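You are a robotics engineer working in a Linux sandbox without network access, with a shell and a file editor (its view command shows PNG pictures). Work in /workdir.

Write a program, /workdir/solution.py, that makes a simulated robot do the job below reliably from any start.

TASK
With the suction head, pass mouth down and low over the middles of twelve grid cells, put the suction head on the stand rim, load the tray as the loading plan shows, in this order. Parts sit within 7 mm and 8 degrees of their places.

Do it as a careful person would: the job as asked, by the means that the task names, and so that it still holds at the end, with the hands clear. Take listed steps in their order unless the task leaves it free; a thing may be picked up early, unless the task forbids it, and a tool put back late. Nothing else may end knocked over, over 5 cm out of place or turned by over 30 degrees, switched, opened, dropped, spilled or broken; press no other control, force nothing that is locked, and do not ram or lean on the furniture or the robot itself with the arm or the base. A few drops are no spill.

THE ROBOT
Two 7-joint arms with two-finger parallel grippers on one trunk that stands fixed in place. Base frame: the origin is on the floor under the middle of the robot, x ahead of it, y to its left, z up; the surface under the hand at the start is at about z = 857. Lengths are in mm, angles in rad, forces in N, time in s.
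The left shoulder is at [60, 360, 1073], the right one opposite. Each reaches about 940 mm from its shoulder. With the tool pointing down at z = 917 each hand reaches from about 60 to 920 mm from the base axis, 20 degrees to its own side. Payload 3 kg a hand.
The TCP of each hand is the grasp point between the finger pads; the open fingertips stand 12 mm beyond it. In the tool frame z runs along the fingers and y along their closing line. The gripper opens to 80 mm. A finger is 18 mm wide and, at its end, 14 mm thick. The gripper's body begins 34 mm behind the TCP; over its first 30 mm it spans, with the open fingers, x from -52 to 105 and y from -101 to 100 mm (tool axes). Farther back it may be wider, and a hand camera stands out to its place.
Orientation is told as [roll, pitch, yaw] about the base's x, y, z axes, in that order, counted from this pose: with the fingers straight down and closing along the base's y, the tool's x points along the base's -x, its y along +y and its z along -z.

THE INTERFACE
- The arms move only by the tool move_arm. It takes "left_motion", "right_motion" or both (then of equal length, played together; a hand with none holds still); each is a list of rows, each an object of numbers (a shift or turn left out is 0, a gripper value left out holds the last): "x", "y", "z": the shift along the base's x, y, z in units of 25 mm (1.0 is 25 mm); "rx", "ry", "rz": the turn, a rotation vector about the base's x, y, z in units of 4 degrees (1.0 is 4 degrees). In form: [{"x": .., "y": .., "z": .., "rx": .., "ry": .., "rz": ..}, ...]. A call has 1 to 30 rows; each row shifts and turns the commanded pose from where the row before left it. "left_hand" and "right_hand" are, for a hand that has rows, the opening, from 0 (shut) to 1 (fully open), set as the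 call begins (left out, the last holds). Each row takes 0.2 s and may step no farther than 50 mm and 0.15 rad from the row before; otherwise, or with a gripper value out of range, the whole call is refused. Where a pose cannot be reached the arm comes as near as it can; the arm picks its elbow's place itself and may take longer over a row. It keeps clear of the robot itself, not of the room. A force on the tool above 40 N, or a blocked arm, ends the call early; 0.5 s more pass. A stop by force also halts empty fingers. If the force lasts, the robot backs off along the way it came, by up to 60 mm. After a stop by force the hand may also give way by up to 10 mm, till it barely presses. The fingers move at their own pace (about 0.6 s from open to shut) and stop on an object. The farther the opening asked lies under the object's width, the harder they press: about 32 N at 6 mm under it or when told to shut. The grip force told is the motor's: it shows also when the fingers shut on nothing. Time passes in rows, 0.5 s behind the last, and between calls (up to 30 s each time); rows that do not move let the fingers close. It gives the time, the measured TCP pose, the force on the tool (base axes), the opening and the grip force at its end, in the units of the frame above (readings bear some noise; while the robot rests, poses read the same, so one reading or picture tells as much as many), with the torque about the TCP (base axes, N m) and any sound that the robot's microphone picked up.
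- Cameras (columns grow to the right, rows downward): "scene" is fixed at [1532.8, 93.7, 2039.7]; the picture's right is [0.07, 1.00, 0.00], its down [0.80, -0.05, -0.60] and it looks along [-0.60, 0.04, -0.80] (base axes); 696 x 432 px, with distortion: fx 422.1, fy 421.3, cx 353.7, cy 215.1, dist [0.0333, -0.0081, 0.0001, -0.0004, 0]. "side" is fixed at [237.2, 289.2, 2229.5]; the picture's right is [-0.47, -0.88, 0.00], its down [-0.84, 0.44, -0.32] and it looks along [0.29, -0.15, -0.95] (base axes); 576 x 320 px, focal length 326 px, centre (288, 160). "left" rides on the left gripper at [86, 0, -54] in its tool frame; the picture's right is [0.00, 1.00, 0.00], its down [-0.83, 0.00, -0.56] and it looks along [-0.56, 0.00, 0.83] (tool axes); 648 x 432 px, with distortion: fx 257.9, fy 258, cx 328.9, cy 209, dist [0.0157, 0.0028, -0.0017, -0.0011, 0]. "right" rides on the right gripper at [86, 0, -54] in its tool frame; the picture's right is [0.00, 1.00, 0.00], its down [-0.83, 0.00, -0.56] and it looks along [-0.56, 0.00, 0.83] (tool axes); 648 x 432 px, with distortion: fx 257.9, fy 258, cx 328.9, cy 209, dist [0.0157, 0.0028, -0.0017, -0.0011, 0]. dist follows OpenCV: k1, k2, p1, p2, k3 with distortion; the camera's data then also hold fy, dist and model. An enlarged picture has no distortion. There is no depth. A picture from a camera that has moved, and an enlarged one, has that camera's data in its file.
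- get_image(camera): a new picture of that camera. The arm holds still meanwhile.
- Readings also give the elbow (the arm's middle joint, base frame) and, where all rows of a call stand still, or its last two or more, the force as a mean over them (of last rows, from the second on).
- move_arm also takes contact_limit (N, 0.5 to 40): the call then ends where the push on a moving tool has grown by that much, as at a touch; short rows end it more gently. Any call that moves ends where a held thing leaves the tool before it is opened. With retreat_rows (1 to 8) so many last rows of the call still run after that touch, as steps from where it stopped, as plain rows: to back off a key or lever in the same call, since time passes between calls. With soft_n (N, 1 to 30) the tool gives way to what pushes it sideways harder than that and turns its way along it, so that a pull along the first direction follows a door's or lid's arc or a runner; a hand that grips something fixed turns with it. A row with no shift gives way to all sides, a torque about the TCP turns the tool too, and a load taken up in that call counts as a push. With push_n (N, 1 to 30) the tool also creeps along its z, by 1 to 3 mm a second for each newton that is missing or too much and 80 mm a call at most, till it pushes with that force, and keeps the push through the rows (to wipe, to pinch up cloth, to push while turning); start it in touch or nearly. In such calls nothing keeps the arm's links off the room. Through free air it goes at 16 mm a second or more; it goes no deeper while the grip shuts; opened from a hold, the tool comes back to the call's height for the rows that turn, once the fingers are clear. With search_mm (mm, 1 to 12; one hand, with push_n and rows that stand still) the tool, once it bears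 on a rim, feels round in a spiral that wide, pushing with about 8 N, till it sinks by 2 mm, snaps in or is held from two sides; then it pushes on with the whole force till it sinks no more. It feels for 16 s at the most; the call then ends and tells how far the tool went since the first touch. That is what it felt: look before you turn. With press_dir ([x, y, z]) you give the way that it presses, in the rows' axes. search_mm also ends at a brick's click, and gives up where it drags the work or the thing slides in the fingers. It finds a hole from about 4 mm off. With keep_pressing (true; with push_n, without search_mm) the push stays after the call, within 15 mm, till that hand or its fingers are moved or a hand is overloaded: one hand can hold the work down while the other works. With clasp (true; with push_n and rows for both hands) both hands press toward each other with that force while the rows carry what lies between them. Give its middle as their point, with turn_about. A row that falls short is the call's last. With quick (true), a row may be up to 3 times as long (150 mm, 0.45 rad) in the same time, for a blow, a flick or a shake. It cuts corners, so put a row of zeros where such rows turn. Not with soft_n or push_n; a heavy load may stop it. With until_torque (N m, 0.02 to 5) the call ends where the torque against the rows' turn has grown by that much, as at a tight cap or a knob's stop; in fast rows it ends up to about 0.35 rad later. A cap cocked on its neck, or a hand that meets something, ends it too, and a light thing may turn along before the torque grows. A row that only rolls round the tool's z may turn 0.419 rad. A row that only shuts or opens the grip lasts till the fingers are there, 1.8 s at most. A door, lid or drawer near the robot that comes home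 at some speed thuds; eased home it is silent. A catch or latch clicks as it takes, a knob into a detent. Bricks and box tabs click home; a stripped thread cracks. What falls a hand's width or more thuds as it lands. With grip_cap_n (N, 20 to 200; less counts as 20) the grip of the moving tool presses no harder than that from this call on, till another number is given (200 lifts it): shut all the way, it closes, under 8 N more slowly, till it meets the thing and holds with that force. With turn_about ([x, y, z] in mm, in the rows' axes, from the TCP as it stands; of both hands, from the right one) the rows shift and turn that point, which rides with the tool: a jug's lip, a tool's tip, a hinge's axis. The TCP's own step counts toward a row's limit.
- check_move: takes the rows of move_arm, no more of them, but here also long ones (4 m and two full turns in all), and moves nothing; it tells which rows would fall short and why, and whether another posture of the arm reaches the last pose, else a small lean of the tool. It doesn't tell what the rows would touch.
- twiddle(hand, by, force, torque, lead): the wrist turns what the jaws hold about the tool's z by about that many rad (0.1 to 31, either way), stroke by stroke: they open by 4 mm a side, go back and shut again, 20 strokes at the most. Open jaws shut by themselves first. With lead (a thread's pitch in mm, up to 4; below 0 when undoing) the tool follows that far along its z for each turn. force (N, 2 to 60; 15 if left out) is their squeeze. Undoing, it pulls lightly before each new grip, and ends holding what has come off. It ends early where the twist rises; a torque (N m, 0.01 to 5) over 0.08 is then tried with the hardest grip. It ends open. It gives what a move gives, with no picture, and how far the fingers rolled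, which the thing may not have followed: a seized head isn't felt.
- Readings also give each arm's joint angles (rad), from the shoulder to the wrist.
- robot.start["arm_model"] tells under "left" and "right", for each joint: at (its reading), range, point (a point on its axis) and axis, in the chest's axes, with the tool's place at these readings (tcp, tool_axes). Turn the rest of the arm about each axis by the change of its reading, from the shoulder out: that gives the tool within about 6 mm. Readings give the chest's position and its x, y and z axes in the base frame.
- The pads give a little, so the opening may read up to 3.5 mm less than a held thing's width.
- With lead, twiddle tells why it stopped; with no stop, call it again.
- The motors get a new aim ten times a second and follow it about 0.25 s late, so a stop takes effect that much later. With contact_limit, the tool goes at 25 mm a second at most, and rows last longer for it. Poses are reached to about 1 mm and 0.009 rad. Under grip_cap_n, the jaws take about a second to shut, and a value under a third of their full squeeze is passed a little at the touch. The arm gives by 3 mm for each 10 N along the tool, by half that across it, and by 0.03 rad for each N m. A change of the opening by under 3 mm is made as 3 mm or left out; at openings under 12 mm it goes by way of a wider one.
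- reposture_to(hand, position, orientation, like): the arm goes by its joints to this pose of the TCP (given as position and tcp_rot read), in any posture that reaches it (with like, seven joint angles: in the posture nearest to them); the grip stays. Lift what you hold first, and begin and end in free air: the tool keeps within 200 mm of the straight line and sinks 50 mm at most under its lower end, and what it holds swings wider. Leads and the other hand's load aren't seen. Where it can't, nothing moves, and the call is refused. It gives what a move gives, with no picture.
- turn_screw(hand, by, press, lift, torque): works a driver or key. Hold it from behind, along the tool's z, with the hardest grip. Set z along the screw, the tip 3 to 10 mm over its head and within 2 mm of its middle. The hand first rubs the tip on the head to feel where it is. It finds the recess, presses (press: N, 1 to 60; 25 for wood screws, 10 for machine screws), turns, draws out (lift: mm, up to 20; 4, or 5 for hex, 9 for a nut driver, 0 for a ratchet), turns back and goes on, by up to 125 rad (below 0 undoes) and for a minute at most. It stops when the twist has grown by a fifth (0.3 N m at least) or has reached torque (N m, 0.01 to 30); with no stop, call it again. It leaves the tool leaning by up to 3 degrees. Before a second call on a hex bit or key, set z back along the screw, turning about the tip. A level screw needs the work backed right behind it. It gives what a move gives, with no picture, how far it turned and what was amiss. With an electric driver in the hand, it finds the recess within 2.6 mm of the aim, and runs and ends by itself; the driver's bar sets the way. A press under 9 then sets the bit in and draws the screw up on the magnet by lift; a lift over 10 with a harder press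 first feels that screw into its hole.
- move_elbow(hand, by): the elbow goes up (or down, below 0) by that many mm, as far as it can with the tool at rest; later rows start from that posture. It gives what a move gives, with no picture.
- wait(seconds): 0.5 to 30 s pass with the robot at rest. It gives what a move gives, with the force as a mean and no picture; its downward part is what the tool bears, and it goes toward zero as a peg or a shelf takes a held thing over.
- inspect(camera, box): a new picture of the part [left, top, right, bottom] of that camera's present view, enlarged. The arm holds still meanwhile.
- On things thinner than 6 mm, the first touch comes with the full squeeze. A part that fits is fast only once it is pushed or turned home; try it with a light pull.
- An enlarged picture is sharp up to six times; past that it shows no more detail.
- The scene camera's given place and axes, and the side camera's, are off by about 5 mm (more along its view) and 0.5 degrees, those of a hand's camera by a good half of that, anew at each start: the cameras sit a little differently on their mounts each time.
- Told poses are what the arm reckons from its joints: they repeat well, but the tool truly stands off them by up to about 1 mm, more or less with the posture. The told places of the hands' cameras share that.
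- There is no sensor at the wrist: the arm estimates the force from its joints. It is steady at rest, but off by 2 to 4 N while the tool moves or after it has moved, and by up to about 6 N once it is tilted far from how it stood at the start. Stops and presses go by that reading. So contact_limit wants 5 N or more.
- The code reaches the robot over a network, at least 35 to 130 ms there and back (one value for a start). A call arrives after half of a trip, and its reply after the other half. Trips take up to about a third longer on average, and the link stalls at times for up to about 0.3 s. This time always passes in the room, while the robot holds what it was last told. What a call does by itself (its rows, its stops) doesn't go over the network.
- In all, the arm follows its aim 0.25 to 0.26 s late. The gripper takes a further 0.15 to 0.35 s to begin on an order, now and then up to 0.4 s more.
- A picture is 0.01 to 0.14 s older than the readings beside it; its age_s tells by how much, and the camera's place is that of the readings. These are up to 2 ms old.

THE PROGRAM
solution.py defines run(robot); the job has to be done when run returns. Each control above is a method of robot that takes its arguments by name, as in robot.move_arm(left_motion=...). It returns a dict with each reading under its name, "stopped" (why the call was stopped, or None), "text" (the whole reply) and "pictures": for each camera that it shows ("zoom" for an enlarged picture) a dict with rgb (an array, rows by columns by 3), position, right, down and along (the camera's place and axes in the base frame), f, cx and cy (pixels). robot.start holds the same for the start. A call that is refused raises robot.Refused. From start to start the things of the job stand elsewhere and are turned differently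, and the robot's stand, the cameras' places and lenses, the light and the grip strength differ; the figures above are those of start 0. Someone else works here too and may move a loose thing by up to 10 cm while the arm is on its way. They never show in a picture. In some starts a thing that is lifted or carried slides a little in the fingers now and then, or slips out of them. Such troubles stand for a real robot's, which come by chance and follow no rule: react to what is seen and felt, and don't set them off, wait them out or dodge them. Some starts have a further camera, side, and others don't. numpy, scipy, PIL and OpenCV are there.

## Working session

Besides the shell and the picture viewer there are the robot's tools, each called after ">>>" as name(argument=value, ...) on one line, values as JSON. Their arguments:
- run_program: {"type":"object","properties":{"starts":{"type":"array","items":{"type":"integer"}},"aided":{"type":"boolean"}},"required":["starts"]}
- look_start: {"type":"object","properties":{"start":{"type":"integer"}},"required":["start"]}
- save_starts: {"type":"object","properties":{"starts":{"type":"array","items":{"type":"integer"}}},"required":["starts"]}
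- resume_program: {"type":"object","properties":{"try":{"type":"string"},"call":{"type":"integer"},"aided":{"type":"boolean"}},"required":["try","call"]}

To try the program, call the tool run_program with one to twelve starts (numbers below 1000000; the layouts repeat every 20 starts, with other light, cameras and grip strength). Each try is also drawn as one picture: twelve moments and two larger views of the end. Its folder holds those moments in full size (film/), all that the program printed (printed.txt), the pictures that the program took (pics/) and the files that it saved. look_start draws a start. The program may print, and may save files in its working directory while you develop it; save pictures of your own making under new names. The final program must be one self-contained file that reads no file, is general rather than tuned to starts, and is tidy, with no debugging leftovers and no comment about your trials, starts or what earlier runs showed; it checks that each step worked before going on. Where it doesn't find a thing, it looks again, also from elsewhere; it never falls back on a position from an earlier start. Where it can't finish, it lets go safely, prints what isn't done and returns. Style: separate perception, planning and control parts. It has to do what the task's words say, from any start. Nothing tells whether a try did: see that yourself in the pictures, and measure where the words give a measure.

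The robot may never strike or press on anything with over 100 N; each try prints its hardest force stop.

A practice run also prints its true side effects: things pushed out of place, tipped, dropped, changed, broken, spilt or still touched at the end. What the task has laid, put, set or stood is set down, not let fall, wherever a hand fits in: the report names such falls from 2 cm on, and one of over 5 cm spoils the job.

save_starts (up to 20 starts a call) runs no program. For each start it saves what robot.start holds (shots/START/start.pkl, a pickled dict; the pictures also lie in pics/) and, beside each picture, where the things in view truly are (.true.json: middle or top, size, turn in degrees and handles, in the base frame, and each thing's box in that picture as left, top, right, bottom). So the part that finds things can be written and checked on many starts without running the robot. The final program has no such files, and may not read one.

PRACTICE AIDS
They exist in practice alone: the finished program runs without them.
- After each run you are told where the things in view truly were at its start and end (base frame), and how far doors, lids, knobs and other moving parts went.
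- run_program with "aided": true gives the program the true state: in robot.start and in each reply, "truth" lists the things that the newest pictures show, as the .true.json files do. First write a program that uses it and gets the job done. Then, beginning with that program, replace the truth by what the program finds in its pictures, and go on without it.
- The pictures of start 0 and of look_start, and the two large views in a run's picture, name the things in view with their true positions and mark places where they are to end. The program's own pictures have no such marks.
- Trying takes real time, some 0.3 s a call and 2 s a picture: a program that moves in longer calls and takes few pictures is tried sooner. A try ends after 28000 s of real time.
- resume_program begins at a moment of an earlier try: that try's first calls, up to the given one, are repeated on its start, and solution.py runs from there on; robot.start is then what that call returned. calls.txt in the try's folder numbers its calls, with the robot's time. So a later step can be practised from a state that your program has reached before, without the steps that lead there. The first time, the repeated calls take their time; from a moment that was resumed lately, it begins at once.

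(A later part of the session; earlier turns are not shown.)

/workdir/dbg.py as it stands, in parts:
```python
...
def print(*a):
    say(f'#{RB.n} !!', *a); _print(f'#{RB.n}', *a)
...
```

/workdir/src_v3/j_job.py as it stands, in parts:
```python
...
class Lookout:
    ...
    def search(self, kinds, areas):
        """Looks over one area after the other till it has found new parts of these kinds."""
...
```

View /workdir/v/a.png

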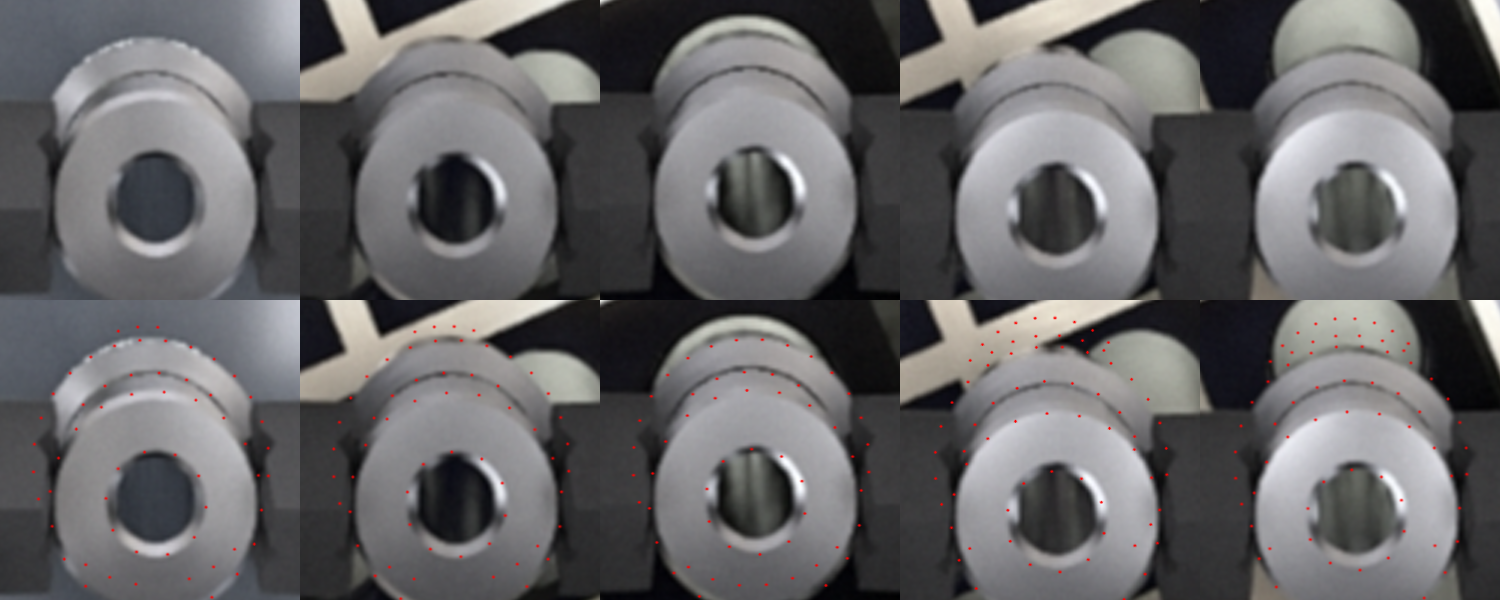

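```bash
cd /workdir && python - <<'E'
import glob,re
import numpy as np
n=0
for f in sorted(glob.glob('runs/01[3-9]_start*/log.txt')+glob.glob('runs/02*_start*/log.txt')):
    prev=None
    for l in open(f):
        if 'PICK' in l:
            m=re.search(r'lean (\d+).*hold (-?[\d.]+)',l); kind=l.split()[4]; lean0=int(m[1]); prev=(float(m[2]),None); stop=''
        if 'STOP' in l: stop='STOP'
        m=re.search(r'#(\d+) hold (-?[\d.]+) side (\S+) top\[(.*?)\] s(\S+) gap (\S+) foot\[(.*?)\] lean (\d+)(.*)',l)
        if m and prev:
            h=float(m[2]); top=np.array(m[4].split(),float); n+=1
            if lean0<15 and (abs(h-prev[0])>0.045 or (prev[1] is not None and np.linalg.norm(top-prev[1])>1.5)):
                print(f.split('/')[1],m[1],kind,f'{prev[0]:.2f}->{h:.2f}',None if prev[1] is None else (top-prev[1]).round(1),'s',m[5],'z',m[7].split()[2],'lean',m[8],stop,m[9][-16:].strip() if 'tilt' in m[9] else '')
            prev=(h,top); stop=''
print(n)
E
```

```text
014_start1 132 bush 0.51->0.52 [ 1.2 -0.1 -0.9] s 0.48 z -38.8 lean 1  0.6] true tilt 1
015_start0 112 bush 0.81->0.80 [ 1.8  0.  -1.6] s 0.46 z -37.3 lean 0  2.4] true tilt 2
015_start0 115 bush 0.80->0.81 [-1.7  0.   1.6] s 0.50 z 8.7 lean 0  5.4] true tilt 2
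015_start0 150 bush 0.76->0.70 None s 0.40 z 54.3 lean 3  3.9] true tilt 0
015_start0 153 bush 0.70->0.80 [ 7.9  0.3 -4.1] s 0.31 z 19.8 lean 5  4.4] true tilt 2
015_start0 253 alumi 0.69->0.68 [ 2.2  0.  -1. ] s 0.42 z -38.9 lean 1  0.3] true tilt 1
015_start0 267 brass 0.84->0.79 [ 0.3  0.2 -0.4] s 0.48 z 11.7 lean 4  2.2] true tilt 1
015_start0 311 alumi 0.51->0.47 [ 1.6  0.  -1.1] s 0.47 z -40. lean 2  1.6] true tilt 1
015_start0 362 brass 0.90->0.85 None s 0.55 z 54.6 lean 3  2.9] true tilt 1
015_start0 388 brass 0.47->0.52 [ 1.1  0.3 -0.2] s 0.35 z -44.1 lean 3  0.5] true tilt 2
015_start0 421 bush 0.50->0.45 None s 0.41 z 54.3 lean 0  0.8] true tilt 0
015_start10 107 bush 0.50->0.61 None s 0.38 z 55.7 lean 6  0.3] true tilt 0
015_start10 110 bush 0.61->0.50 [-1.   0.   0.3] s 0.40 z 54.1 lean 6  1.2] true tilt 6
015_start10 132 bush 0.76->0.76 [ 3.1  0.  -1.5] s 0.34 z -34.6 lean 4  3.9] true tilt 1
015_start10 135 bush 0.76->0.82 [-0.2 -0.3  0.3] s 0.35 z 11.5 lean 4  4.1] true tilt 0
015_start10 189 bush 0.76->0.71 None s 0.42 z 54.9 lean 2  4.4] true tilt 1
015_start10 192 bush 0.71->0.78 [ 5.1  0.  -2.9] s 0.32 z 15.9 lean 4  1.7] true tilt 3
015_start10 195 bush 0.78->0.82 [ 2.1  0.2 -0.9] s 0.39 z -32.7 lean 2  3.1] true tilt 1
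015_start10 201 bush 0.84->0.80 [-1.8  0.   0.9] s 0.38 z -33.4 lean 2  2.7] true tilt 4
015_start10 210 bush 0.80->0.83 [ 1.7  0.  -0.7] s 0.32 z 13.1 lean 2  4. ] true tilt 3
015_start10 217 bush 0.81->0.77 [-2.1  0.   1.1] s 0.37 z 51.6 lean 2  0.5] true tilt 3
015_start10 402 bush 0.56->0.51 [-6.5  0.1  6.4] s 0.34 z 45.3 lean 3  3. ] true tilt 0
015_start10 421 bush 0.79->0.77 [-2.1  0.1  1.3] s 0.39 z 24.6 lean 1  0.5] true tilt 2
015_start10 458 bush 0.60->0.55 None s 0.46 z 54.7 lean 0  0.5] true tilt 0
015_start10 520 bush 0.59->0.54 None s 0.45 z 54.7 lean 0  0.5] true tilt 0
015_start10 557 bush 0.56->0.58 [ 1.5 -0.1 -0.7] s 0.33 z 26.7 lean 1  1.5] true tilt 0
015_start10 560 bush 0.58->0.56 [-1.9  0.1  1. ] s 0.42 z 23.8 lean 0  0.5] true tilt 1
015_start18 82 sucti 0.49->0.51 [-1.3  0.6  2.6] s 0.60 z 5.4 lean 5  1.3] true tilt 5
015_start18 119 bush 0.50->0.51 [ 1.2  0.  -1.1] s 0.47 z 17.8 lean 1  0.1] true tilt 0
015_start18 141 bush 0.51->0.60 None s 0.39 z 54.1 lean 6  0.4] true tilt 0
015_start18 144 bush 0.60->0.54 [-0.5  0.1  1.8] s 0.41 z 12.5 lean 3  0. ] true tilt 4
015_start18 177 alumi 0.69->0.75 None s 0.36 z 55.2 lean 3  1.3] true tilt 0
015_start18 207 alumi 0.61->0.56 [-1.2  0.   0.1] s 0.42 z -40.8 lean 3  0.4] true tilt 1
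015_start3 111 bush 0.77->0.82 [ 3.5  0.  -1.6] s 0.30 z 22.9 lean 3  3. ] true tilt 1
015_start3 136 bush 0.81->0.75 [-3.2 -0.2  1.3] s 0.37 z 52. lean 4  0.8] true tilt 4
015_start3 356 bush 0.60->0.62 [ 2.1  0.  -1. ] s 0.38 z 31.4 lean 1  0. ] true tilt 0
015_start3 359 bush 0.62->0.60 [ 3.7  0.  -2. ] s 0.47 z -34.6 lean 1  3.6] true tilt 1
015_start3 362 bush 0.60->0.62 [-2.5 -0.1  1.5] s 0.41 z 25.2 lean 1  1.4] true tilt 0
015_start3 368 bush 0.63->0.62 [-1.6 -0.1  0.9] s 0.39 z 26.3 lean 1  0.4] true tilt 2
015_start3 371 bush 0.62->0.63 [ 1.5  0.  -0.8] s 0.49 z -37. lean 1  2.2] true tilt 1
015_start3 374 bush 0.63->0.62 [-1.4  0.   0.7] s 0.41 z 25.4 lean 1  0.6] true tilt 2
016_start18 286 alumi 0.84->0.94 [-7.7 -0.1  6.6] s 0.51 z 0.5 lean 6  4.1] true tilt 0
016_start18 289 alumi 0.94->0.94 [ 1.9 -0.1 -1.2] s 0.53 z -38.6 lean 0 STOP 2.2] true tilt 6
016_start18 303 alumi 0.10->-0.06 None s 0.20 z 13.1 lean 9  .3] true tilt 12
018_start16 115 bush 0.73->0.63 [-1.6  0.2  1. ] s 0.44 z -43.2 lean 6  3.6] true tilt 1
018_start18 125 bush 0.50->0.51 [-2.8 -0.   5.3] s 0.38 z 5.1 lean 1  0.6] true tilt 1
018_start18 254 alumi 0.51->0.51 [-1.7 -0.1  3.3] s 0.46 z 7.2 lean 0  1. ] true tilt 0
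018_start18 292 alumi 0.74->0.75 [-3.1 -0.3  2.9] s 0.45 z 7.4 lean 0  2.1] true tilt 1
018_start18 311 alumi 0.85->0.95 [-4.6 -0.1  4.2] s 0.53 z 5.2 lean 6  3.5] true tilt 1
018_start4 139 bush 0.74->0.64 [-2.   0.   0.6] s 0.41 z -41.6 lean 6  1.2] true tilt 1
020_start47 83 sucti 0.50->0.44 None s 0.54 z 8.3 lean 3  
020_start47 299 alumi 0.56->0.57 [-1.7 -0.1  3.8] s 0.58 z 6.7 lean 1  
020_start47 330 alumi 0.80->0.90 [-4.7  0.   4.1] s 0.48 z 19.6 lean 6  
020_start47 333 alumi 0.90->0.90 [ 2.   0.  -1.2] s 0.53 z -38.7 lean 1  
020_start48 258 alumi 0.51->0.52 [-1.8  0.1  3.8] s 0.42 z 7.8 lean 1  
021_start52 158 bush 0.70->0.59 [-1.8  0.   0.9] s 0.41 z -41.3 lean 6  
021_start58 171 alumi 0.75->0.83 None s 0.52 z 55.8 lean 5  
023_start7017 129 bush 0.74->0.63 [-1.7 -0.1  0.7] s 0.45 z -41.7 lean 6  
1553
```

```bash
cd /workdir && ls && grep -n "def refind_held" -A70 src/e_parts.py && grep -n "refind_held" src/*.py
```

```text
body.py
build.sh
cal0.pkl
dbg.py
dev.py
devlib.py
ed.py
lg.sh
m1.txt
m2.txt
mock.py
mock2.py
mon.py
pics
runs
shots
slides.py
solution.py
solution_v3.py
src
src_v1
src_v2
src_v3
start0
survey_body.py
t1.py
t10.py
t11.py
t12.py
t13.py
t14.py
t15.py
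t16.py
t17.py
t18.py
t19.py
t2.py
t20.py
t21.py
t22.py
t23.py
t24.py
t25.py
t26.py
t27.py
t28.py
t29.py
t2b.py
t3.py
t30.py
t31.py
t32.py
t33.py
t34.py
t35.py
t36.py
t37.py
t38.py
t39.py
t4.py
t40.py
t41.py
t42.py
t43.py
t44.py
t45.py
t46.py
t47.py
t48.py
t5.py
t6.py
t7.py
t8.py
t9.py
tools_m.py
v
247:def refind_held(view, held):
248-    """The part in the fingers, in the room; it may have slid down or swung on the pads."""
249-    guess = held.in_room(view.tool_point, view.tool_axes)
250-    swings = (-0.1, 0, 0.1) if guess.lean < 0.3 else np.arange(-1.2, 1.21, 0.06)
251-    moved = [held.in_room(view.tool_point - slide * UP, view.tool_axes @ turn(vec(0, swing, 0)))
252-             for slide, swing in lattice(np.arange(-2, 13, 2), swings)]
253-    starts = [guess] + [moved[k] for k in np.argsort(-scores([view], moved))[:4]]
254-    fits = [measure_part([view], start, start, (1.5, 1.5, 0.3), 0.012) for start in starts]
255-    merits = scores([view], fits)
256-    best = 1 + merits[1:].argmax()
257-    return fits[best] if merits[best] > max(1.4 * merits[0], SURE + 0.05) else fits[0] if merits[0] > LIKELY else guess
258-
259-
260-def in_plain_view(view, part):
261-    points, _, seen = outline(part.shape, part.top[None], part.axis[None], view)
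262-    return view.sees(points[seen]).mean() > 0.85 and unit(view.origin - part.top)[2] > 0.6
src/e_parts.py:247:def refind_held(view, held):
src/j_job.py:234:        fit = refind_held(view, arm.held)
```

```bash
cd /workdir && cat src/j_job.py
```

```text
# =============================================================================
# Control: looking about
# =============================================================================

class Astray(Exception):
    """A part is not where it was last seen."""

    def __init__(self, part):
        super().__init__(f"the {part.kind} is not where it was")
        self.part = part


class Lookout:
    """Both arms, and what their cameras have found."""

    def __init__(self, robot):
        self.robot = robot
        self.arms = [Arm(robot, name) for name in ("left", "right")]
        self.tray = None
        self.parts = []
        self.parked = set()

    def others(self, part):
        return [other for other in self.parts if other is not part]

    def nearest_arms(self, point):
        return sorted(self.arms, key=lambda arm: length(point - arm.limb.shoulder))

    def move(self, arm, pose):
        path = plan_travel(arm.limb, self.tray, self.parts, arm.pose, pose, arm.gap)
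        return path is not None and arm.run_path(path)

    def straighten(self, arm, goal):
        """Gives an arm that has wound itself up an easy posture again, high over the tray."""
        stretch = plan_stretch(arm.limb, self.tray, goal)
        for pose in (stretch, Pose(stretch.point, arm.limb.azimuth(stretch.point, 0), 0.8)):
            if self.move(arm, pose) or length((arm.pose.point - stretch.point) * vec(1, 1, 2.5)) < 250:
                arm.untwist(stretch)
                return

    def reach(self, arm, pose):
        for _ in range(2):
            if arm.twisted and self.tray:
                self.straighten(arm, pose)
            arrived = self.move(arm, pose)
            if not arm.twisted:
                break
        return arrived

    def travel(self, arm, pose):
        """Moves an empty hand, with the other arm out of its way; tells whether it got there."""
        if plan_travel(arm.limb, self.tray, self.parts, arm.pose, pose, arm.gap) is None:
            return False
        for other in self.arms:
            if other is not arm:
                self.park(other)
        self.parked.discard(arm)
        return self.reach(arm, pose)

    def park(self, arm):
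        point = arm.limb.shoulder + vec(390, arm.limb.side * 240, 110)
        swings = np.clip(arm.limb.swing(arm.pose), 0.3, 4), 2.2
        poses = [Pose(point, arm.limb.azimuth(point, swing), 0.15) for swing in swings]
        if arm not in self.parked and not (self.move(arm, poses[0]) or any(self.reach(arm, pose) for pose in poses)):
            raise Trouble(f"no clear way for the {arm.name} hand")
        self.parked.add(arm)

    def view_from(self, arm, eye, swing=0.0):
        """A picture from the eye, or from as near to it as the arm gets."""
        outward = (eye - arm.limb.shoulder) * vec(1, 1, 0)
        for reach in np.arange(np.clip(length(outward), 380, 870 - 75 * swing), 300, -50):
            nearer = eye + unit(outward) * (reach - length(outward))
            for pose in plan_views(arm.limb, self.tray, self.parts, nearer, swing=swing)[:1]:
                if self.travel(arm, pose):
                    if arm.gap < FULL_GAP - 2:
                        arm.open_to(FULL_GAP)
                    return arm.look()
        return arm.look()

    def find_tray(self):
        views = []
        for arm in self.arms:
            picture = self.robot.start["pictures"][arm.name]
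            arm.mount = rough_mount(arm.view_of(picture))
            views.append(arm.view_of(picture))
        self.tray = find_tray(views)
        for ahead, aside in ((750, 130), (650, -60), (750, 330)):
            if self.tray is None:
                views = [self.view_from(arm, vec(ahead, arm.limb.side * aside, 1250)) for arm in self.arms]
                self.tray = find_tray(views)
        if self.tray is None:
            raise Trouble("the tray was not found")

    def calibrate(self, arm):
        """Finds how this arm's camera sits on its mount; gives the views taken for that."""
        views = []
        for shift in (0, 35):
            for eye, swing in (((-170, -65, 330), 3.0), ((-130, -130, 260), 1.3), ((-80, -60, 230), 0.0)):
                views.append(self.view_from(arm, self.tray.world(vec(*eye) + shift), swing))
            if fit := calibrate(views, arm.mount, self.tray):
                arm.mount, arm.tray = fit
                self.tray = arm.tray
                for view in views:
                    view.mount(arm.mount)
                return views
        raise Trouble(f"the {arm.name} camera does not show the tray as it should")

    def read_plan(self):
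        board = self.tray.world(BOARD_MIDDLE)
        arm = self.nearest_arms(board)[0]
        for place in ((-130, 450, 320), (-200, 520, 360), (-90, 390, 280), (-260, 400, 330)):
            point = self.tray.world(vec(*place))
            if self.travel(arm, Pose(point, bearing(board - point) + np.pi, -0.7)):
                corners = BOARD_MIDDLE + lattice(*BOARD_BOX.reshape(3, 2)) @ BOARD_AXES.T
                closer = arm.look_closer(arm.look(), self.tray.world(corners))
                if plan := read_plan(closer):
                    return plan
        raise Trouble("the loading plan could not be read")

    def look_over(self, arm, area, height, swing):
        """Views from spread over an area, taken along a winding line."""
        xs, ys = (np.linspace(low, high, 2 * max(2, round((high - low) / 210)) + 1)[1::2]
                  for low, high in (area[:2], area[2:]))
        eyes = [vec(x, y, height) for row, x in enumerate(xs) for y in ys[::(-1) ** row]]
        return [self.view_from(arm, self.tray.world(eye), swing) for eye in eyes]

    def examine(self, part):
        """Looks at a part from two sides, close by; gives it as (score, part)."""
        arm = self.nearest_arms(part.middle)[0]
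        inward = unit((arm.limb.shoulder - part.middle) * vec(1, 1, 0))
        return remeasure([self.view_from(arm, part.middle + back * inward + aside * np.cross(UP, inward) + 175 * UP)
                          for back, aside in ((65, 50), (10, -55))], part)

    def search(self, kinds, areas):
        """Looks over one area after the other till it has found new parts of these kinds."""
        before, views = list(self.parts), {arm: [] for arm in self.arms}

        def all_found():
            return not Counter(kinds) - Counter(part.kind for part in self.parts if part not in before)

        for k, area in enumerate(areas):
            area = overlap(area, STATION_AREA)
            arm = self.nearest_arms(self.tray.world(vec(np.mean(area[:2]), np.mean(area[2:]), 0)))[0]
            views[arm] += self.look_over(arm, area, 310 + 30 * (k % 2), 1.2 * (k % 2))
            doubtful = []
            for lean, worth_a_look in ((0, SURE + 0.05), (np.pi / 2, CERTAIN), (0.5, CERTAIN), (1.0, LIKELY)):
                for merit, part in find_parts(views[arm], kinds[0], arm.tray, area, lean, self.parts):
                    in_well = inside(self.tray.local(part.middle), WELL_AREA)
                    if merit > (CERTAIN if lean else SURE) and not in_well:
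                        self.parts.append(part)
                    else:
                        doubtful.append((merit, part))
                doubtful.sort(key=lambda pair: -pair[0])
                for _ in range(4):
                    if doubtful and doubtful[0][0] > worth_a_look and not all_found():
                        self.verify(doubtful.pop(0)[1], SURE + 0.04 - 0.015 * k)
                if all_found():
                    return

    def verify(self, guess, bar):
        """Takes a doubtful find for real if it stands up to a closer look."""
        if apart(guess, self.parts):
            merit, part = self.examine(guess)
            if merit > bar and could_be(self.tray, part) and apart(part, self.parts):
                self.parts.append(part)

    def review(self, arm, part):
        """Measures a part anew, and makes sure that those round it are still in their places."""
        view = arm.look()
        for other in [part] + self.others(part):
            if other is part or (length(other.top - part.top) < 170 and in_plain_view(view, other)):
                fit = refind(view, other)
                if fit is None:
                    raise Astray(other)
                if other is part:
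                    part.move_to(fit)


# =============================================================================
# Control: handling parts
# =============================================================================

class Handler(Lookout):
    TOUCH, CARRY_STEP = 8.0, 30.0

    def __init__(self, robot):
        super().__init__(robot)
        self.last_grip = None
        self.failed_grips = []

    def rise(self, arm, by):
        way = way_out(arm.limb, self.tray, arm.pose.point, arm.axes)
        arm.go(arm.pose.shifted(by * way), self.CARRY_STEP)

    def pick(self, arm, part, grip):
        """Takes the part and lifts it clear."""
        offset = grip.pose.point - part.top

        def aim(distance):
            return np.r_[part.top + offset + distance * grip.way_out, grip.pose.tilt, grip.pose.azimuth]

        hover = grip.pose.shifted(HOVER * grip.way_out)
        self.last_grip = grip
        if not self.travel(arm, hover):
            raise Trouble(f"no clear way to the {part.kind}")
        arm.open_to(grip.opening)
        try:
            self.review(arm, part)
            arm.follow([aim(40), aim(0)], contact_limit=self.TOUCH)
            self.review(arm, part)
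            if 1.2 < length(aim(0)[:3] - arm.pose.point) < 8:
                arm.follow([aim(0)], contact_limit=self.TOUCH)
            if length(aim(0)[:3] - arm.pose.point) < (10 if part.lean > 1 else 4):
                arm.shut()
            if abs(arm.gap - part.shape.grip_width + 0.5) > 3.5:
                self.failed_grips.append(grip.pose)
                arm.open_to(grip.opening)
                raise Astray(part)
        except Astray:
            arm.go(arm.pose.shifted((hover.point - arm.pose.point) @ grip.way_out * grip.way_out), self.CARRY_STEP)
            raise
        if part.axis @ arm.axes @ grip.held.axis < 0:
            part.move_to(Part(part.kind, part.foot, -part.axis))
        arm.held = squeezed(part.in_tool(arm.pose.point, arm.axes))
        way = part.axis if part.bottom < self.tray.centre[2] - 10 and part.lean < 0.9 else UP
        height = carry_height(arm.tray, [], part.middle[None], part.shape.radius)[0]
        lift = way / way[2] * max(height - part.bottom, 10) if grip.way_out[2] == 1 else HOVER * grip.way_out
        arm.go(arm.pose.shifted(lift), 15)
        self.check_hold(arm)

    def check_hold(self, arm):
        """Measures how the held part sits in the fingers; gives the view with the part masked."""
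        view = arm.look()
        fit = refind_held(view, arm.held)
        arm.held = fit.in_tool(arm.pose.point, arm.axes)
        view.hide_part(fit)
        return view

    def check_tray(self, arm, view, part=None):
        others = self.others(part)
        inmates = [other for other in others if inside(arm.tray.local(other.middle), GRID_AREA)]
        for other in inmates:
            view.hide_part(other)
        filled = [cell for cell in NEST_CELLS
                  if any(length(other.foot - arm.tray.seat(cell)) < 35 for other in inmates)]
        tray, share = measure_tray([view], arm.tray, filled)
        if share > 0.35:
            arm.tray = self.tray = tray

    def carry(self, arm, part, goal):
        path = plan_carry(arm.limb, arm.tray, self.others(part), arm.held, arm.pose, goal)
        if not arm.run_path(path, self.CARRY_STEP):
            raise Trouble(f"the {arm.name} arm was held up on its way")

    def over(self, arm, spot, azimuth, tilt=None):
        """The pose that rests the held part, upright unless a tilt is given, on the spot."""
        tilt = hold_of(arm.held) if tilt is None else tilt
        return Pose(holding(arm.held, spot, azimuth, tilt), azimuth, tilt)

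    def lower(self, arm, pose):
        """Comes over the pose, then goes straight down to it or till something is touched."""
        arm.go(replace(pose, point=at_height(pose.point, max(arm.pose.point[2], pose.point[2]))), 15)
        return arm.go(pose, contact_limit=self.TOUCH)

    def release(self, arm, part, spot):
        """Lets the part go where it rests, backs off and sees how it stands."""
        resting = arm.held.in_room(arm.pose.point, arm.axes)
        part.move_to(Part(part.kind, spot + part.shape.height * UP, UP) if resting.lean < 0.3 else resting)
        arm.open_to(release_gap(part))
        arm.go(arm.pose.shifted(20 * UP), 10)
        inward = unit((arm.limb.shoulder - arm.pose.point) * vec(1, 1, 0))
        arm.go(arm.pose.shifted(45 * UP + 12 * inward), self.CARRY_STEP)
        fit = refind(arm.look(), part)
        if fit is None:
            merit, fit = self.examine(part)
            if merit < SURE:
                raise Astray(part)
        part.move_to(fit)

    def set_down(self, arm, part, placing):
        if placing.cost >= BLOCKED:
            raise Trouble(f"no place for the {part.kind}")
        tilt = None if abs(placing.pose.tilt - hold_of(arm.held)) < 0.01 else placing.pose.tilt
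        self.carry(arm, part, placing.pose)
        self.check_hold(arm)
        self.lower(arm, self.over(arm, placing.spot - 4 * UP, placing.pose.azimuth, tilt))
        self.release(arm, part, placing.spot)

    def insert(self, arm, part, cell, azimuth):
        """Stands the held part in a cell, as deep as the fingers can follow it."""
        short = -50 * level(azimuth)
        for ahead, aside in ((0, 0), (0, 0), (2, 0), (-2, 0), (0, 2), (0, -2)):
            self.carry(arm, part, self.over(arm, arm.tray.seat(cell) + short, azimuth))
            self.check_tray(arm, self.check_hold(arm), part)
            aim = arm.tray.seat(cell) + ahead * level(azimuth) + aside * level(azimuth + np.pi / 2)
            pose = self.over(arm, aim, azimuth)
            pose.point[2] = max(pose.point[2], arm.tray.centre[2] + 16.5)
            untouched = self.lower(arm, pose)
            blocked = arm.blocked
            self.check_hold(arm)
            inside_cell = arm.held.in_room(arm.pose.point, arm.axes)
            off = inside_cell.foot - arm.tray.seat(cell)
            if length(off[:2]) < 4.5 and off[2] < (9 if untouched else 6.5) and inside_cell.lean < 0.1:
                self.release(arm, part, arm.tray.seat(cell))
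                return
            self.rise(arm, arm.tray.centre[2] + 26 - inside_cell.bottom)
            if blocked:
                break
        raise Trouble(f"the {part.kind} does not go into its cell")

    def grip_for(self, part, cost_of_use):
        """The arm and the grip that serve a use best, or None."""
        choices = [(arm, best_grip(grips(arm.limb, self.tray, self.others(part), part, self.failed_grips),
                                   lambda grip: cost_of_use(arm, grip)))
                   for arm in self.arms if length(part.top - arm.limb.shoulder) < 970]
        return min((choice for choice in choices if choice[1]), key=lambda choice: choice[1].cost, default=None)

    def spare_placing(self, arm, part, held, tilt=None):
        others = self.others(part)
        return plan_placing(arm.limb, self.tray, others, held, spare_spots(self.tray, others), tilt)

    def put_aside(self, arm, part):
        """Sets the held part down on the bare bench, upright if the hold allows it."""
        placing = self.spare_placing(arm, part, arm.held)
        if placing.cost >= BLOCKED:
            placing = self.spare_placing(arm, part, arm.held, arm.pose.tilt)
        self.set_down(arm, part, placing)

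    def fetch(self, part, cost_of_use):
        """Gets the part into a hand and a hold fit for a use, if need be by way of the bench.
        A fallen part is stood up there first, as it cannot be taken precisely enough."""
        def use(arm, grip):
            return cost_of_use(arm, grip.held)

        def stand_up(arm, grip):
            return self.spare_placing(arm, part, grip.held).cost

        def lay_down(arm, grip):
            return self.spare_placing(arm, part, grip.held, grip.pose.tilt).cost

        for _ in range(4):
            standing = part.lean < 0.3
            purposes = (use, stand_up, lay_down) if standing else (stand_up, lay_down)
            choice = next(filter(None, (self.grip_for(part, purpose) for purpose in purposes)), None)
            if choice is None:
                break
            arm, grip = choice
            self.pick(arm, part, grip)
            if standing and cost_of_use(arm, arm.held) < BLOCKED:
                return arm
            self.put_aside(arm, part)
        raise Trouble(f"no hand gets a good grip on the {part.kind}")

    def let_go(self, part):
        """Leaves no hand holding the part."""
        for arm in self.arms:
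            if arm.held:
                try:
                    self.put_aside(arm, part)
                except (Trouble, self.robot.Refused):
                    if arm.held:
                        arm.go(arm.pose.shifted(-130 * UP), contact_limit=self.TOUCH)
                        part.move_to(arm.held.in_room(arm.pose.point, arm.axes))
                        arm.open_to(release_gap(part))
                        self.rise(arm, HOVER)


# =============================================================================
# Control: the job
# =============================================================================

class Job(Handler):
    def __init__(self, robot):
        super().__init__(robot)
        self.plan = {}
        self.swept = False
        self.head_rests = False
        self.loaded = {}

    def missing(self, shape):
        """The kinds of the parts of this shape that are needed and not found."""
        lacking = Counter([*self.plan.values(), "suction head"]) - Counter(part.kind for part in self.parts)
        return [kind for kind in lacking.elements() if SHAPES[kind] is shape]

    def find_missing(self, shapes):
        for shape in shapes:
            if kinds := self.missing(shape):
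                self.search(kinds, [widened(HOME_AREAS[shape], margin) for margin in (0, 110, 280)])

    def survey(self):
        self.find_tray()
        for arm, shapes in zip(self.arms, ([BLANK], [BUSH, HEAD])):
            self.calibrate(arm)
            self.plan = self.plan or self.read_plan()
            self.find_missing(shapes)

    def attempt(self, step, part):
        """Does a step with a part. Where a part goes astray or slips out, looks for it."""
        try:
            self.do_or_let_go(step, part)
        except Dropped as slip:
            print(slip)
            part.move_to(slip.part)
            self.rise(slip.arm, 70)
            self.forget(part)
        except Astray as astray:
            print(astray)
            self.forget(astray.part)

    def do_or_let_go(self, step, part):
        self.last_grip = None
        try:
            step(part)
        except (Trouble, self.robot.Refused) as trouble:
            print(trouble)
            self.failed_grips += [self.last_grip.pose] if self.last_grip else []
            self.let_go(part)

    def forget(self, part):
        """Gives up a part's place and looks for it round there, far and wide if it is needed."""
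        self.parts.remove(part)
        self.loaded = {cell: other for cell, other in self.loaded.items() if other is not part}
        self.head_rests &= part.shape is not HEAD
        x, y, _ = self.tray.local(part.middle)
        areas = [widened((x, x, y, y), margin) for margin in (125, 235, 400)] + [HOME_AREAS[part.shape]]
        self.search([part.kind], areas if part.kind in self.missing(part.shape) else areas[:1])

    def sweep_and_rest(self, head):
        def rest(arm, held):
            return plan_placing(arm.limb, self.tray, self.others(head), held, rim_spots(self.tray, self.others(head)))

        if self.swept:
            arm = self.fetch(head, lambda arm, held: rest(arm, held).cost)
        else:
            arm = self.fetch(head, lambda arm, held: sweep_cost(arm.limb, self.tray, self.others(head), held))
            self.sweep(arm, head)
        self.set_down(arm, head, rest(arm, arm.held))
        self.head_rests = self.on_rim(arm, head)

    def on_rim(self, arm, head):
        return head.lean < 0.14 and any(inside(arm.tray.local(head.foot), area, 25) for area in RIM_AREAS)

    def sweep(self, arm, head):
        stops = plan_sweep(arm.limb, arm.tray, self.others(head), arm.held)
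        passed = 0
        for k, (cell, azimuth) in enumerate(stops):
            pose = self.over(arm, arm.tray.middles([cell])[0] + SWEEP_HEIGHT * UP, azimuth)
            if k == 0:
                self.carry(arm, head, pose)
            arm.go(pose, 20)
            self.check_tray(arm, self.check_hold(arm), head)
            mouth = arm.held.in_room(arm.pose.point, arm.axes)
            off = mouth.foot - arm.tray.middles([cell])[0]
            passed += length(off[:2]) < 6 and off[2] < SWEEP_HEIGHT + 4 and mouth.lean < 0.15
        self.swept = passed >= SWEEP_COUNT
        if not self.swept:
            raise Trouble(f"the head passed well over only {passed} cells")

    def seated(self, arm, part, cell):
        off = part.top - arm.tray.seat(cell) - part.shape.height * UP
        return length(off[:2]) < 4.5 and abs(off[2]) < 6

    def load_cell(self, part, cell):
        def placing(arm, held):
            return plan_placing(arm.limb, arm.tray, self.others(part), held, arm.tray.seat(cell)[None])

        arm = self.fetch(part, lambda arm, held: placing(arm, held).cost if 0.1 < hold_of(held) < 0.92 else BLOCKED)
        self.insert(arm, part, cell, placing(arm, arm.held).pose.azimuth)
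        if self.seated(arm, part, cell):
            self.loaded[cell] = part

    def next_move(self, tries):
        """The cell to fill next and the part for it; strays in the tray come first."""
        moves = [(not inside(self.tray.local(part.middle), WELL_AREA), tries[cell], -cell[0] - cell[1] / 4,
                  length(part.top - self.tray.seat(cell)) + 200 * tries[part], cell, part)
                 for cell, kind in self.plan.items() if cell not in self.loaded and tries[cell] < 10
                 for part in self.parts if part.kind == kind and part not in self.loaded.values()]
        return min(moves, key=lambda move: move[:4])[4:] if moves else None

    def audit(self):
        """Looks once more at all that has been put down, and takes back what is not in its place."""
        arm = self.nearest_arms(self.tray.world(vec(0, -65, 0)))[0]
        views = self.look_over(arm, (-260, 140, -300, 100), 250, 0)
        cells = {part: cell for cell, part in self.loaded.items()}

        def in_place(part, merit, fit):
            return merit > SURE and (self.seated(arm, fit, cells[part]) if part in cells else self.on_rim(arm, fit))

        for part in [part for part in self.parts if part in cells or part.shape is HEAD]:
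            if not (in_place(part, *remeasure(views, part)) or in_place(part, *self.examine(part))):
                self.forget(part)

    def work(self):
        self.survey()
        tries = Counter()
        for _ in range(4):
            self.find_missing([HEAD, BLANK, BUSH])
            for _ in range(8):
                heads = [part for part in self.parts if part.shape is HEAD]
                if heads and not self.head_rests:
                    self.attempt(self.sweep_and_rest, heads[-1])
            if self.head_rests:
                while move := self.next_move(tries):
                    cell, part = move
                    tries.update(move)
                    self.attempt(lambda part: self.load_cell(part, cell), part)
                self.audit()
            if not self.undone():
                return

    def undone(self):
        steps = [] if self.swept else [f"passing the suction head over {SWEEP_COUNT} cells"]
        steps += [] if self.head_rests else ["putting the suction head on the rim"]
        steps += [] if self.plan else ["loading the tray"]
        return steps + [f"{kind} in row {row + 1}, column {column + 1}"
                        for (row, column), kind in self.plan.items() if (row, column) not in self.loaded]


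def run(robot):
    job = Job(robot)
    try:
        job.work()
    except (Trouble, robot.Refused) as trouble:
        print(f"stopped: {trouble}")
    for arm in job.arms:
        with suppress(Trouble, robot.Refused):
            job.park(arm)
    print("not done: " + "; ".join(job.undone()) if job.undone() else "done")
```

```bash
cd /workdir && cat src/e_parts.py
```

```text
# =============================================================================
# Perception: parts
# =============================================================================

LIKELY, SURE, CERTAIN = 0.2, 0.27, 0.42     # grades of an outline's score


def ring(radius, height):
    """Points and tangents of a circle about the z axis."""
    outward = level(np.linspace(0, 2 * np.pi, max(10, int(1.6 * radius)), endpoint=False))
    return radius * outward + height * UP, np.cross(UP, outward)


def any_fallen(axes):
    return bool(abs(axes[:, 2]).mean() < 0.94)


def outline(shape, tops, axes, view):
    """Points and tangents of the edges of a shape at many places, and which face the view."""
    frames = np.stack([*crosswise(axes), axes], 1)
    feet = tops - shape.height * axes
    eyes = (frames @ (view.origin - feet)[..., None])[..., 0]
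    rings = [np.concatenate(part) for part in zip(*(ring(*r) for r in shape.rings))]
    points, tangents = ([np.broadcast_to(part, (len(tops), *part.shape))] for part in rings)
    seen = [np.ones(points[0].shape[:2], bool)]
    for (r0, h0), (r1, h1) in zip(shape.profile, shape.profile[1:]):
        if h1 - h0 < 6:
            continue
        slope = (r1 - r0) / (h1 - h0)
        heights = np.linspace(h0 + 2, h1 - 2, int((h1 - h0) / 4.5))[:, None]
        grazing = (r0 + (eyes[:, 2] - h0) * slope) / (length(eyes[:, :2]) + 1e-6)
        for side in (1, -1):
            outward = level(bearing(eyes) + side * np.arccos(np.clip(grazing, -0.9, 0.9)))[:, None]
            points.append((r0 + (heights - h0) * slope) * outward + heights * UP)
            tangents.append(np.broadcast_to(UP + slope * outward, points[-1].shape))
            seen.append(np.broadcast_to(abs(grazing[:, None]) < 0.8, points[-1].shape[:2]))
    points, tangents, seen = (np.concatenate(part, 1) for part in (points, tangents, seen))
    to_eye = unit(eyes[:, None] - points)
    radii, heights = np.transpose(shape.profile)
    only_silhouette = shape.black and any_fallen(axes)
    for distance in (2, 6, 14, 28, 45) + (-6, -14, -28, -45) * only_silhouette:
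        probe = points + distance * to_eye
        seen &= np.hypot(probe[..., 0], probe[..., 1]) > np.interp(probe[..., 2], heights, radii, 0, 0) - 0.3
    for radius, height in shape.rings:                       # no edge counts twice
        distance = (height - points[..., 2]) / (to_eye[..., 2] + 1e-9)
        probe = points + distance[..., None] * to_eye
        seen &= (distance < 1.5) | (abs(np.hypot(probe[..., 0], probe[..., 1]) - radius) > 1.1)
    points = feet[:, None] + points @ frames
    if view.tray:
        seen &= ~view.tray.hides(points, view.origin)
    return points, tangents @ frames, seen


def evidence(views, shape, tops, axes, slack):
    """For a shape at many places: the edge support beyond chance, and the points in view.
    A fallen part's sides may match any long edge, so what runs all one way does not count."""
    fallen = any_fallen(axes)
    sums = np.zeros((2, len(tops)))
    for view in views:
        for first in range(0, len(tops), 1000):
            some = slice(first, first + 1000)
            points, tangents, seen = outline(shape, tops[some], axes[some], view)
            support, in_view, direction = view.support(points, tangents, slack)
            weights = np.array([support - 0.1, np.ones_like(support)]) * seen * in_view
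            sums[:, some] += weights.sum(-1) - fallen * abs((weights * direction).sum(-1))
    return sums


def scores(views, parts):
    """How much of each outline the views show: 0 by chance, some 0.5 for a true one."""
    total, count = evidence(views, parts[0].shape, np.array([part.top for part in parts]),
                            np.array([part.axis for part in parts]), 0.5)
    return total / (count + 12)


def nudge(views, part, shift, lean, slack=1.0):
    """The best fit among scattered places round a part's, closing in round by round."""
    scatter = np.random.default_rng(0).normal(size=(5, 300, 6))
    scatter[:, 0] = 0
    for draws, width in zip(scatter, (1, 1, 0.7, 0.45, 0.25)):
        tops = part.top + draws[:, :3] * width * shift
        axes = unit(part.axis + draws[:, 3:] * width * lean)
        best = evidence(views, part.shape, tops, axes, slack * width ** 0.5)[0].argmax()
        part = Part(part.kind, tops[best], axes[best])
    return part


def measure_part(views, part, prior=None, shift=(5, 5, 5), lean=0.1, reaches=(2.5, 1.5, 1)):
    """Lays the part's outline on the edges near it; shift and lean tell how sure the prior is."""
    prior = prior or part
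    ways = np.array(crosswise(prior.axis))

    def part_of(numbers):
        return Part(part.kind, numbers[:3], unit(prior.axis + numbers[3:] @ ways))

    def model(numbers):
        guess, lines = part_of(numbers), []
        for view in views:
            points, tangents, seen = (a[0] for a in outline(part.shape, guess.top[None], guess.axis[None], view))
            lines.append((view, points, tangents, seen & view.sees(points), 0))
        return lines

    start = np.r_[part.top, ways @ part.axis / max(part.axis @ prior.axis, 0.3)]
    numbers, _ = fit_edges(model, start, np.r_[prior.top, 0, 0], np.r_[shift, lean, lean], reaches)
    return part_of(numbers)


def peaks(table, count, size):
    """Flat indices of a table's highest local maxima."""
    tops = np.flatnonzero(table == ndimage.maximum_filter(table, size))
    return tops[np.argsort(-table.flat[tops])[:count]]


def find_standing(views, kind, tray, area, floor, count, step=2.0):
    """Things of this kind's shape that stand at this height in this area, as (score, part)."""
    shape = SHAPES[kind]
    xs, ys = np.arange(*area[:2], step), np.arange(*area[2:], step)
    tops = tray.world(lattice(xs, ys, (floor + shape.height,)))
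    rings = [ring(radius, height - shape.height) for radius, height in shape.rings if height > shape.height - 3]
    points, tangents = (np.concatenate(part) for part in zip(*rings))
    total, weight = 0.0, 0.5
    for view in views:
        shown, strength = view.sees(tops), np.zeros(len(tops))
        for some in np.array_split(np.flatnonzero(shown), shown.sum() // 8000 + 1):
            if len(some):
                support, in_view, _ = view.support(tops[some, None] + points, tangents, slack=0.8)
                strength[some] = (support * in_view).sum(1) / (in_view.sum(1) + 3)
        total = total + ndimage.maximum_filter(strength.reshape(len(xs), len(ys)), 3)
        weight = weight + shown.reshape(len(xs), len(ys))
    guesses = [Part(kind, top, UP) for top in tops[peaks(blurred(total / weight, 1.0), count, 11)]]
    return confirmed(views, guesses, vec(1.2, 1.2, 1.5), 0.07)


def find_leaning(views, kind, tray, area, floor, count, lean, step=6.0):
    """Things of this kind's shape that lean so far, or lie, at this height, as (score, part)."""
    shape = SHAPES[kind]
    xs, ys = np.arange(*area[:2], step), np.arange(*area[2:], step)
    middles = tray.world(lattice(xs, ys, (floor + shape.radius * np.sin(lean) + shape.height / 2 * np.cos(lean),)))
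    ways = np.linspace(0, 2 * np.pi, int(20 * np.sin(lean) + 0.5), endpoint=False)
    ways = ways[ways < np.pi] if shape.reversible and lean > 1.5 else ways
    axes = np.sin(lean) * level(ways) + np.cos(lean) * UP
    totals = np.array([evidence(views, shape, middles + axis * shape.height / 2,
                                np.broadcast_to(axis, middles.shape), 2.5)[0] for axis in axes])
    guesses = [Part(kind, middles[k] + axes[way] * shape.height / 2, axes[way])
               for k in peaks(totals.max(0).reshape(len(xs), len(ys)), count, 3)
               for way in np.argsort(-totals[:, k])[:2]]
    return confirmed(views, guesses, vec(2.5, 2.5, 3), 0.1)


def confirmed(views, guesses, shift, lean):
    """The guesses fitted to the views, as (score, part)."""
    fits = []
    for guess in guesses:
        near = [view for view in views if view.sees(np.array([guess.top, guess.foot])).any()]
        if near:
            part = measure_part(near, nudge(near, guess, shift, lean), guess, 3 * shift, 2 * lean)
            if part.lean < 0.06:
                part = measure_part(near, replace(part, axis=UP), lean=1e-3)
            fits.append((scores(near, [part])[0], part))
    return fits


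def remeasure(views, part):
    """The part as several views show it, as (score, part)."""
    fits = confirmed(views, [part], vec(1.5, 1.5, 2), 0.07)
    return fits[0] if fits else (0, part)


def surface_colours(views, part, radius, heights):
    """Colours, with the light's cast taken out, on the sides of the part that face the cameras."""
    colours = []
    for view in views:
        sight = view.origin - part.top
        facing = unit(sight - (sight @ part.axis) * part.axis)
        if view.sees(np.array([part.top, part.foot])).any():
            angles = np.linspace(-0.8, 0.8, 7)[:, None]
            around = np.cos(angles) * facing + np.sin(angles) * np.cross(part.axis, facing)
            points = part.foot + heights[:, None, None] * part.axis + radius * around
            grey = np.median(view.rgb[::4, ::4] / (view.rgb[::4, ::4].mean(-1, keepdims=True) + 1), (0, 1))
            colours.append(sample(view.rgb, view.project(points)) / grey)
    return np.reshape(colours, (-1, len(heights), 7, 3))


def yellowness(views, part):
    red, _, blue = surface_colours(views, part, 17.5, np.arange(25.0, 60, 5)).reshape(-1, 3).T
    return np.median((red - blue) / (red + blue + 10))


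def redness(views, part):
    red, green, _ = np.moveaxis(surface_colours(views, part, 13, np.arange(42.0, 57)), -1, 0)
    return np.median((red - green) / (red + green + 10), -1).max()


def kind_by_colour(views, part):
    if part.shape is BLANK:
        return "brass blank" if yellowness(views, part) > 0.13 else "aluminium blank"
    if part.shape is BUSH:
        return "ringed bush" if redness(views, part) > 0.09 else "bush"
    return part.kind


def apart(part, others):
    return all(length(part.spine[:, None] - other.spine).min() > 24 for other in others)


def could_be(tray, part):
    """Whether the station leaves room for the part, and gives it something to rest on."""
    spine = tray.local(part.spine)
    in_bars = inside(spine, GRID_AREA, 15) & (spine[:, 2] < 0) & ~tray.open_above(part.spine, 8)
    in_furniture = any(distance_from(box, spine).min() < 5 for box in FURNITURE)
    rests = any(abs(part.bottom - tray.centre[2] - floor) < 11 and inside(spine, area, -15).any()
                for floor, area in LEVELS)
    return rests and not in_furniture and not in_bars.any()


def find_parts(views, kind, tray, area, lean, known):
    """What may be things of this kind's shape and about this lean in an area, other than
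    the known ones, as (score, part), the best first."""
    fits, found = [], []
    for floor, ground_area in LEVELS:
        patch = overlap(area, widened(ground_area, 12))
        size = (patch[1] - patch[0]) * (patch[3] - patch[2])
        if min(patch[1] - patch[0], patch[3] - patch[2]) > 12 and (floor > NEST or lean < 1.2):
            count = 3 + int(size / (30000 if floor >= RIM else 12000))
            count += sum(inside(tray.local(part.top), patch) for part in known)
            near = (find_leaning(views, kind, tray, patch, floor, count, lean) if lean
                    else find_standing(views, kind, tray, patch, floor, 2 * count))
            fits += [(merit, part) for merit, part in near if abs(part.lean - lean) < 0.35]
    for merit, part in sorted(fits, key=lambda pair: -pair[0]):
        if merit > LIKELY and could_be(tray, part) and apart(part, known + [other for _, other in found]):
            found.append((merit, replace(part, kind=kind_by_colour(views, part))))
    return found


def refind(view, part, shift=2.0):
    """The part as one view shows it close to where it is thought to be, or None. One view
    tells heights and leans poorly, so these are kept unless others fit clearly better."""
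    spread = vec(2 * shift, 2 * shift, 0.3)
    fits = [measure_part([view], part, part, spread, 0.012),
            measure_part([view], nudge([view], part, spread / 2, 0.005), part, spread, 0.012),
            measure_part([view], nudge([view], part, spread / 2, 0.06), part, spread * (1, 1, 3), 0.1)]
    merits = scores([view], fits)
    best = (merits * (1, 0.9, 0.75)).argmax()
    return fits[best] if merits[best] > SURE else None


def refind_held(view, held):
    """The part in the fingers, in the room; it may have slid down or swung on the pads."""
    guess = held.in_room(view.tool_point, view.tool_axes)
    swings = (-0.1, 0, 0.1) if guess.lean < 0.3 else np.arange(-1.2, 1.21, 0.06)
    moved = [held.in_room(view.tool_point - slide * UP, view.tool_axes @ turn(vec(0, swing, 0)))
             for slide, swing in lattice(np.arange(-2, 13, 2), swings)]
    starts = [guess] + [moved[k] for k in np.argsort(-scores([view], moved))[:4]]
    fits = [measure_part([view], start, start, (1.5, 1.5, 0.3), 0.012) for start in starts]
    merits = scores([view], fits)
    best = 1 + merits[1:].argmax()
    return fits[best] if merits[best] > max(1.4 * merits[0], SURE + 0.05) else fits[0] if merits[0] > LIKELY else guess


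def in_plain_view(view, part):
    points, _, seen = outline(part.shape, part.top[None], part.axis[None], view)
    return view.sees(points[seen]).mean() > 0.85 and unit(view.origin - part.top)[2] > 0.6
```

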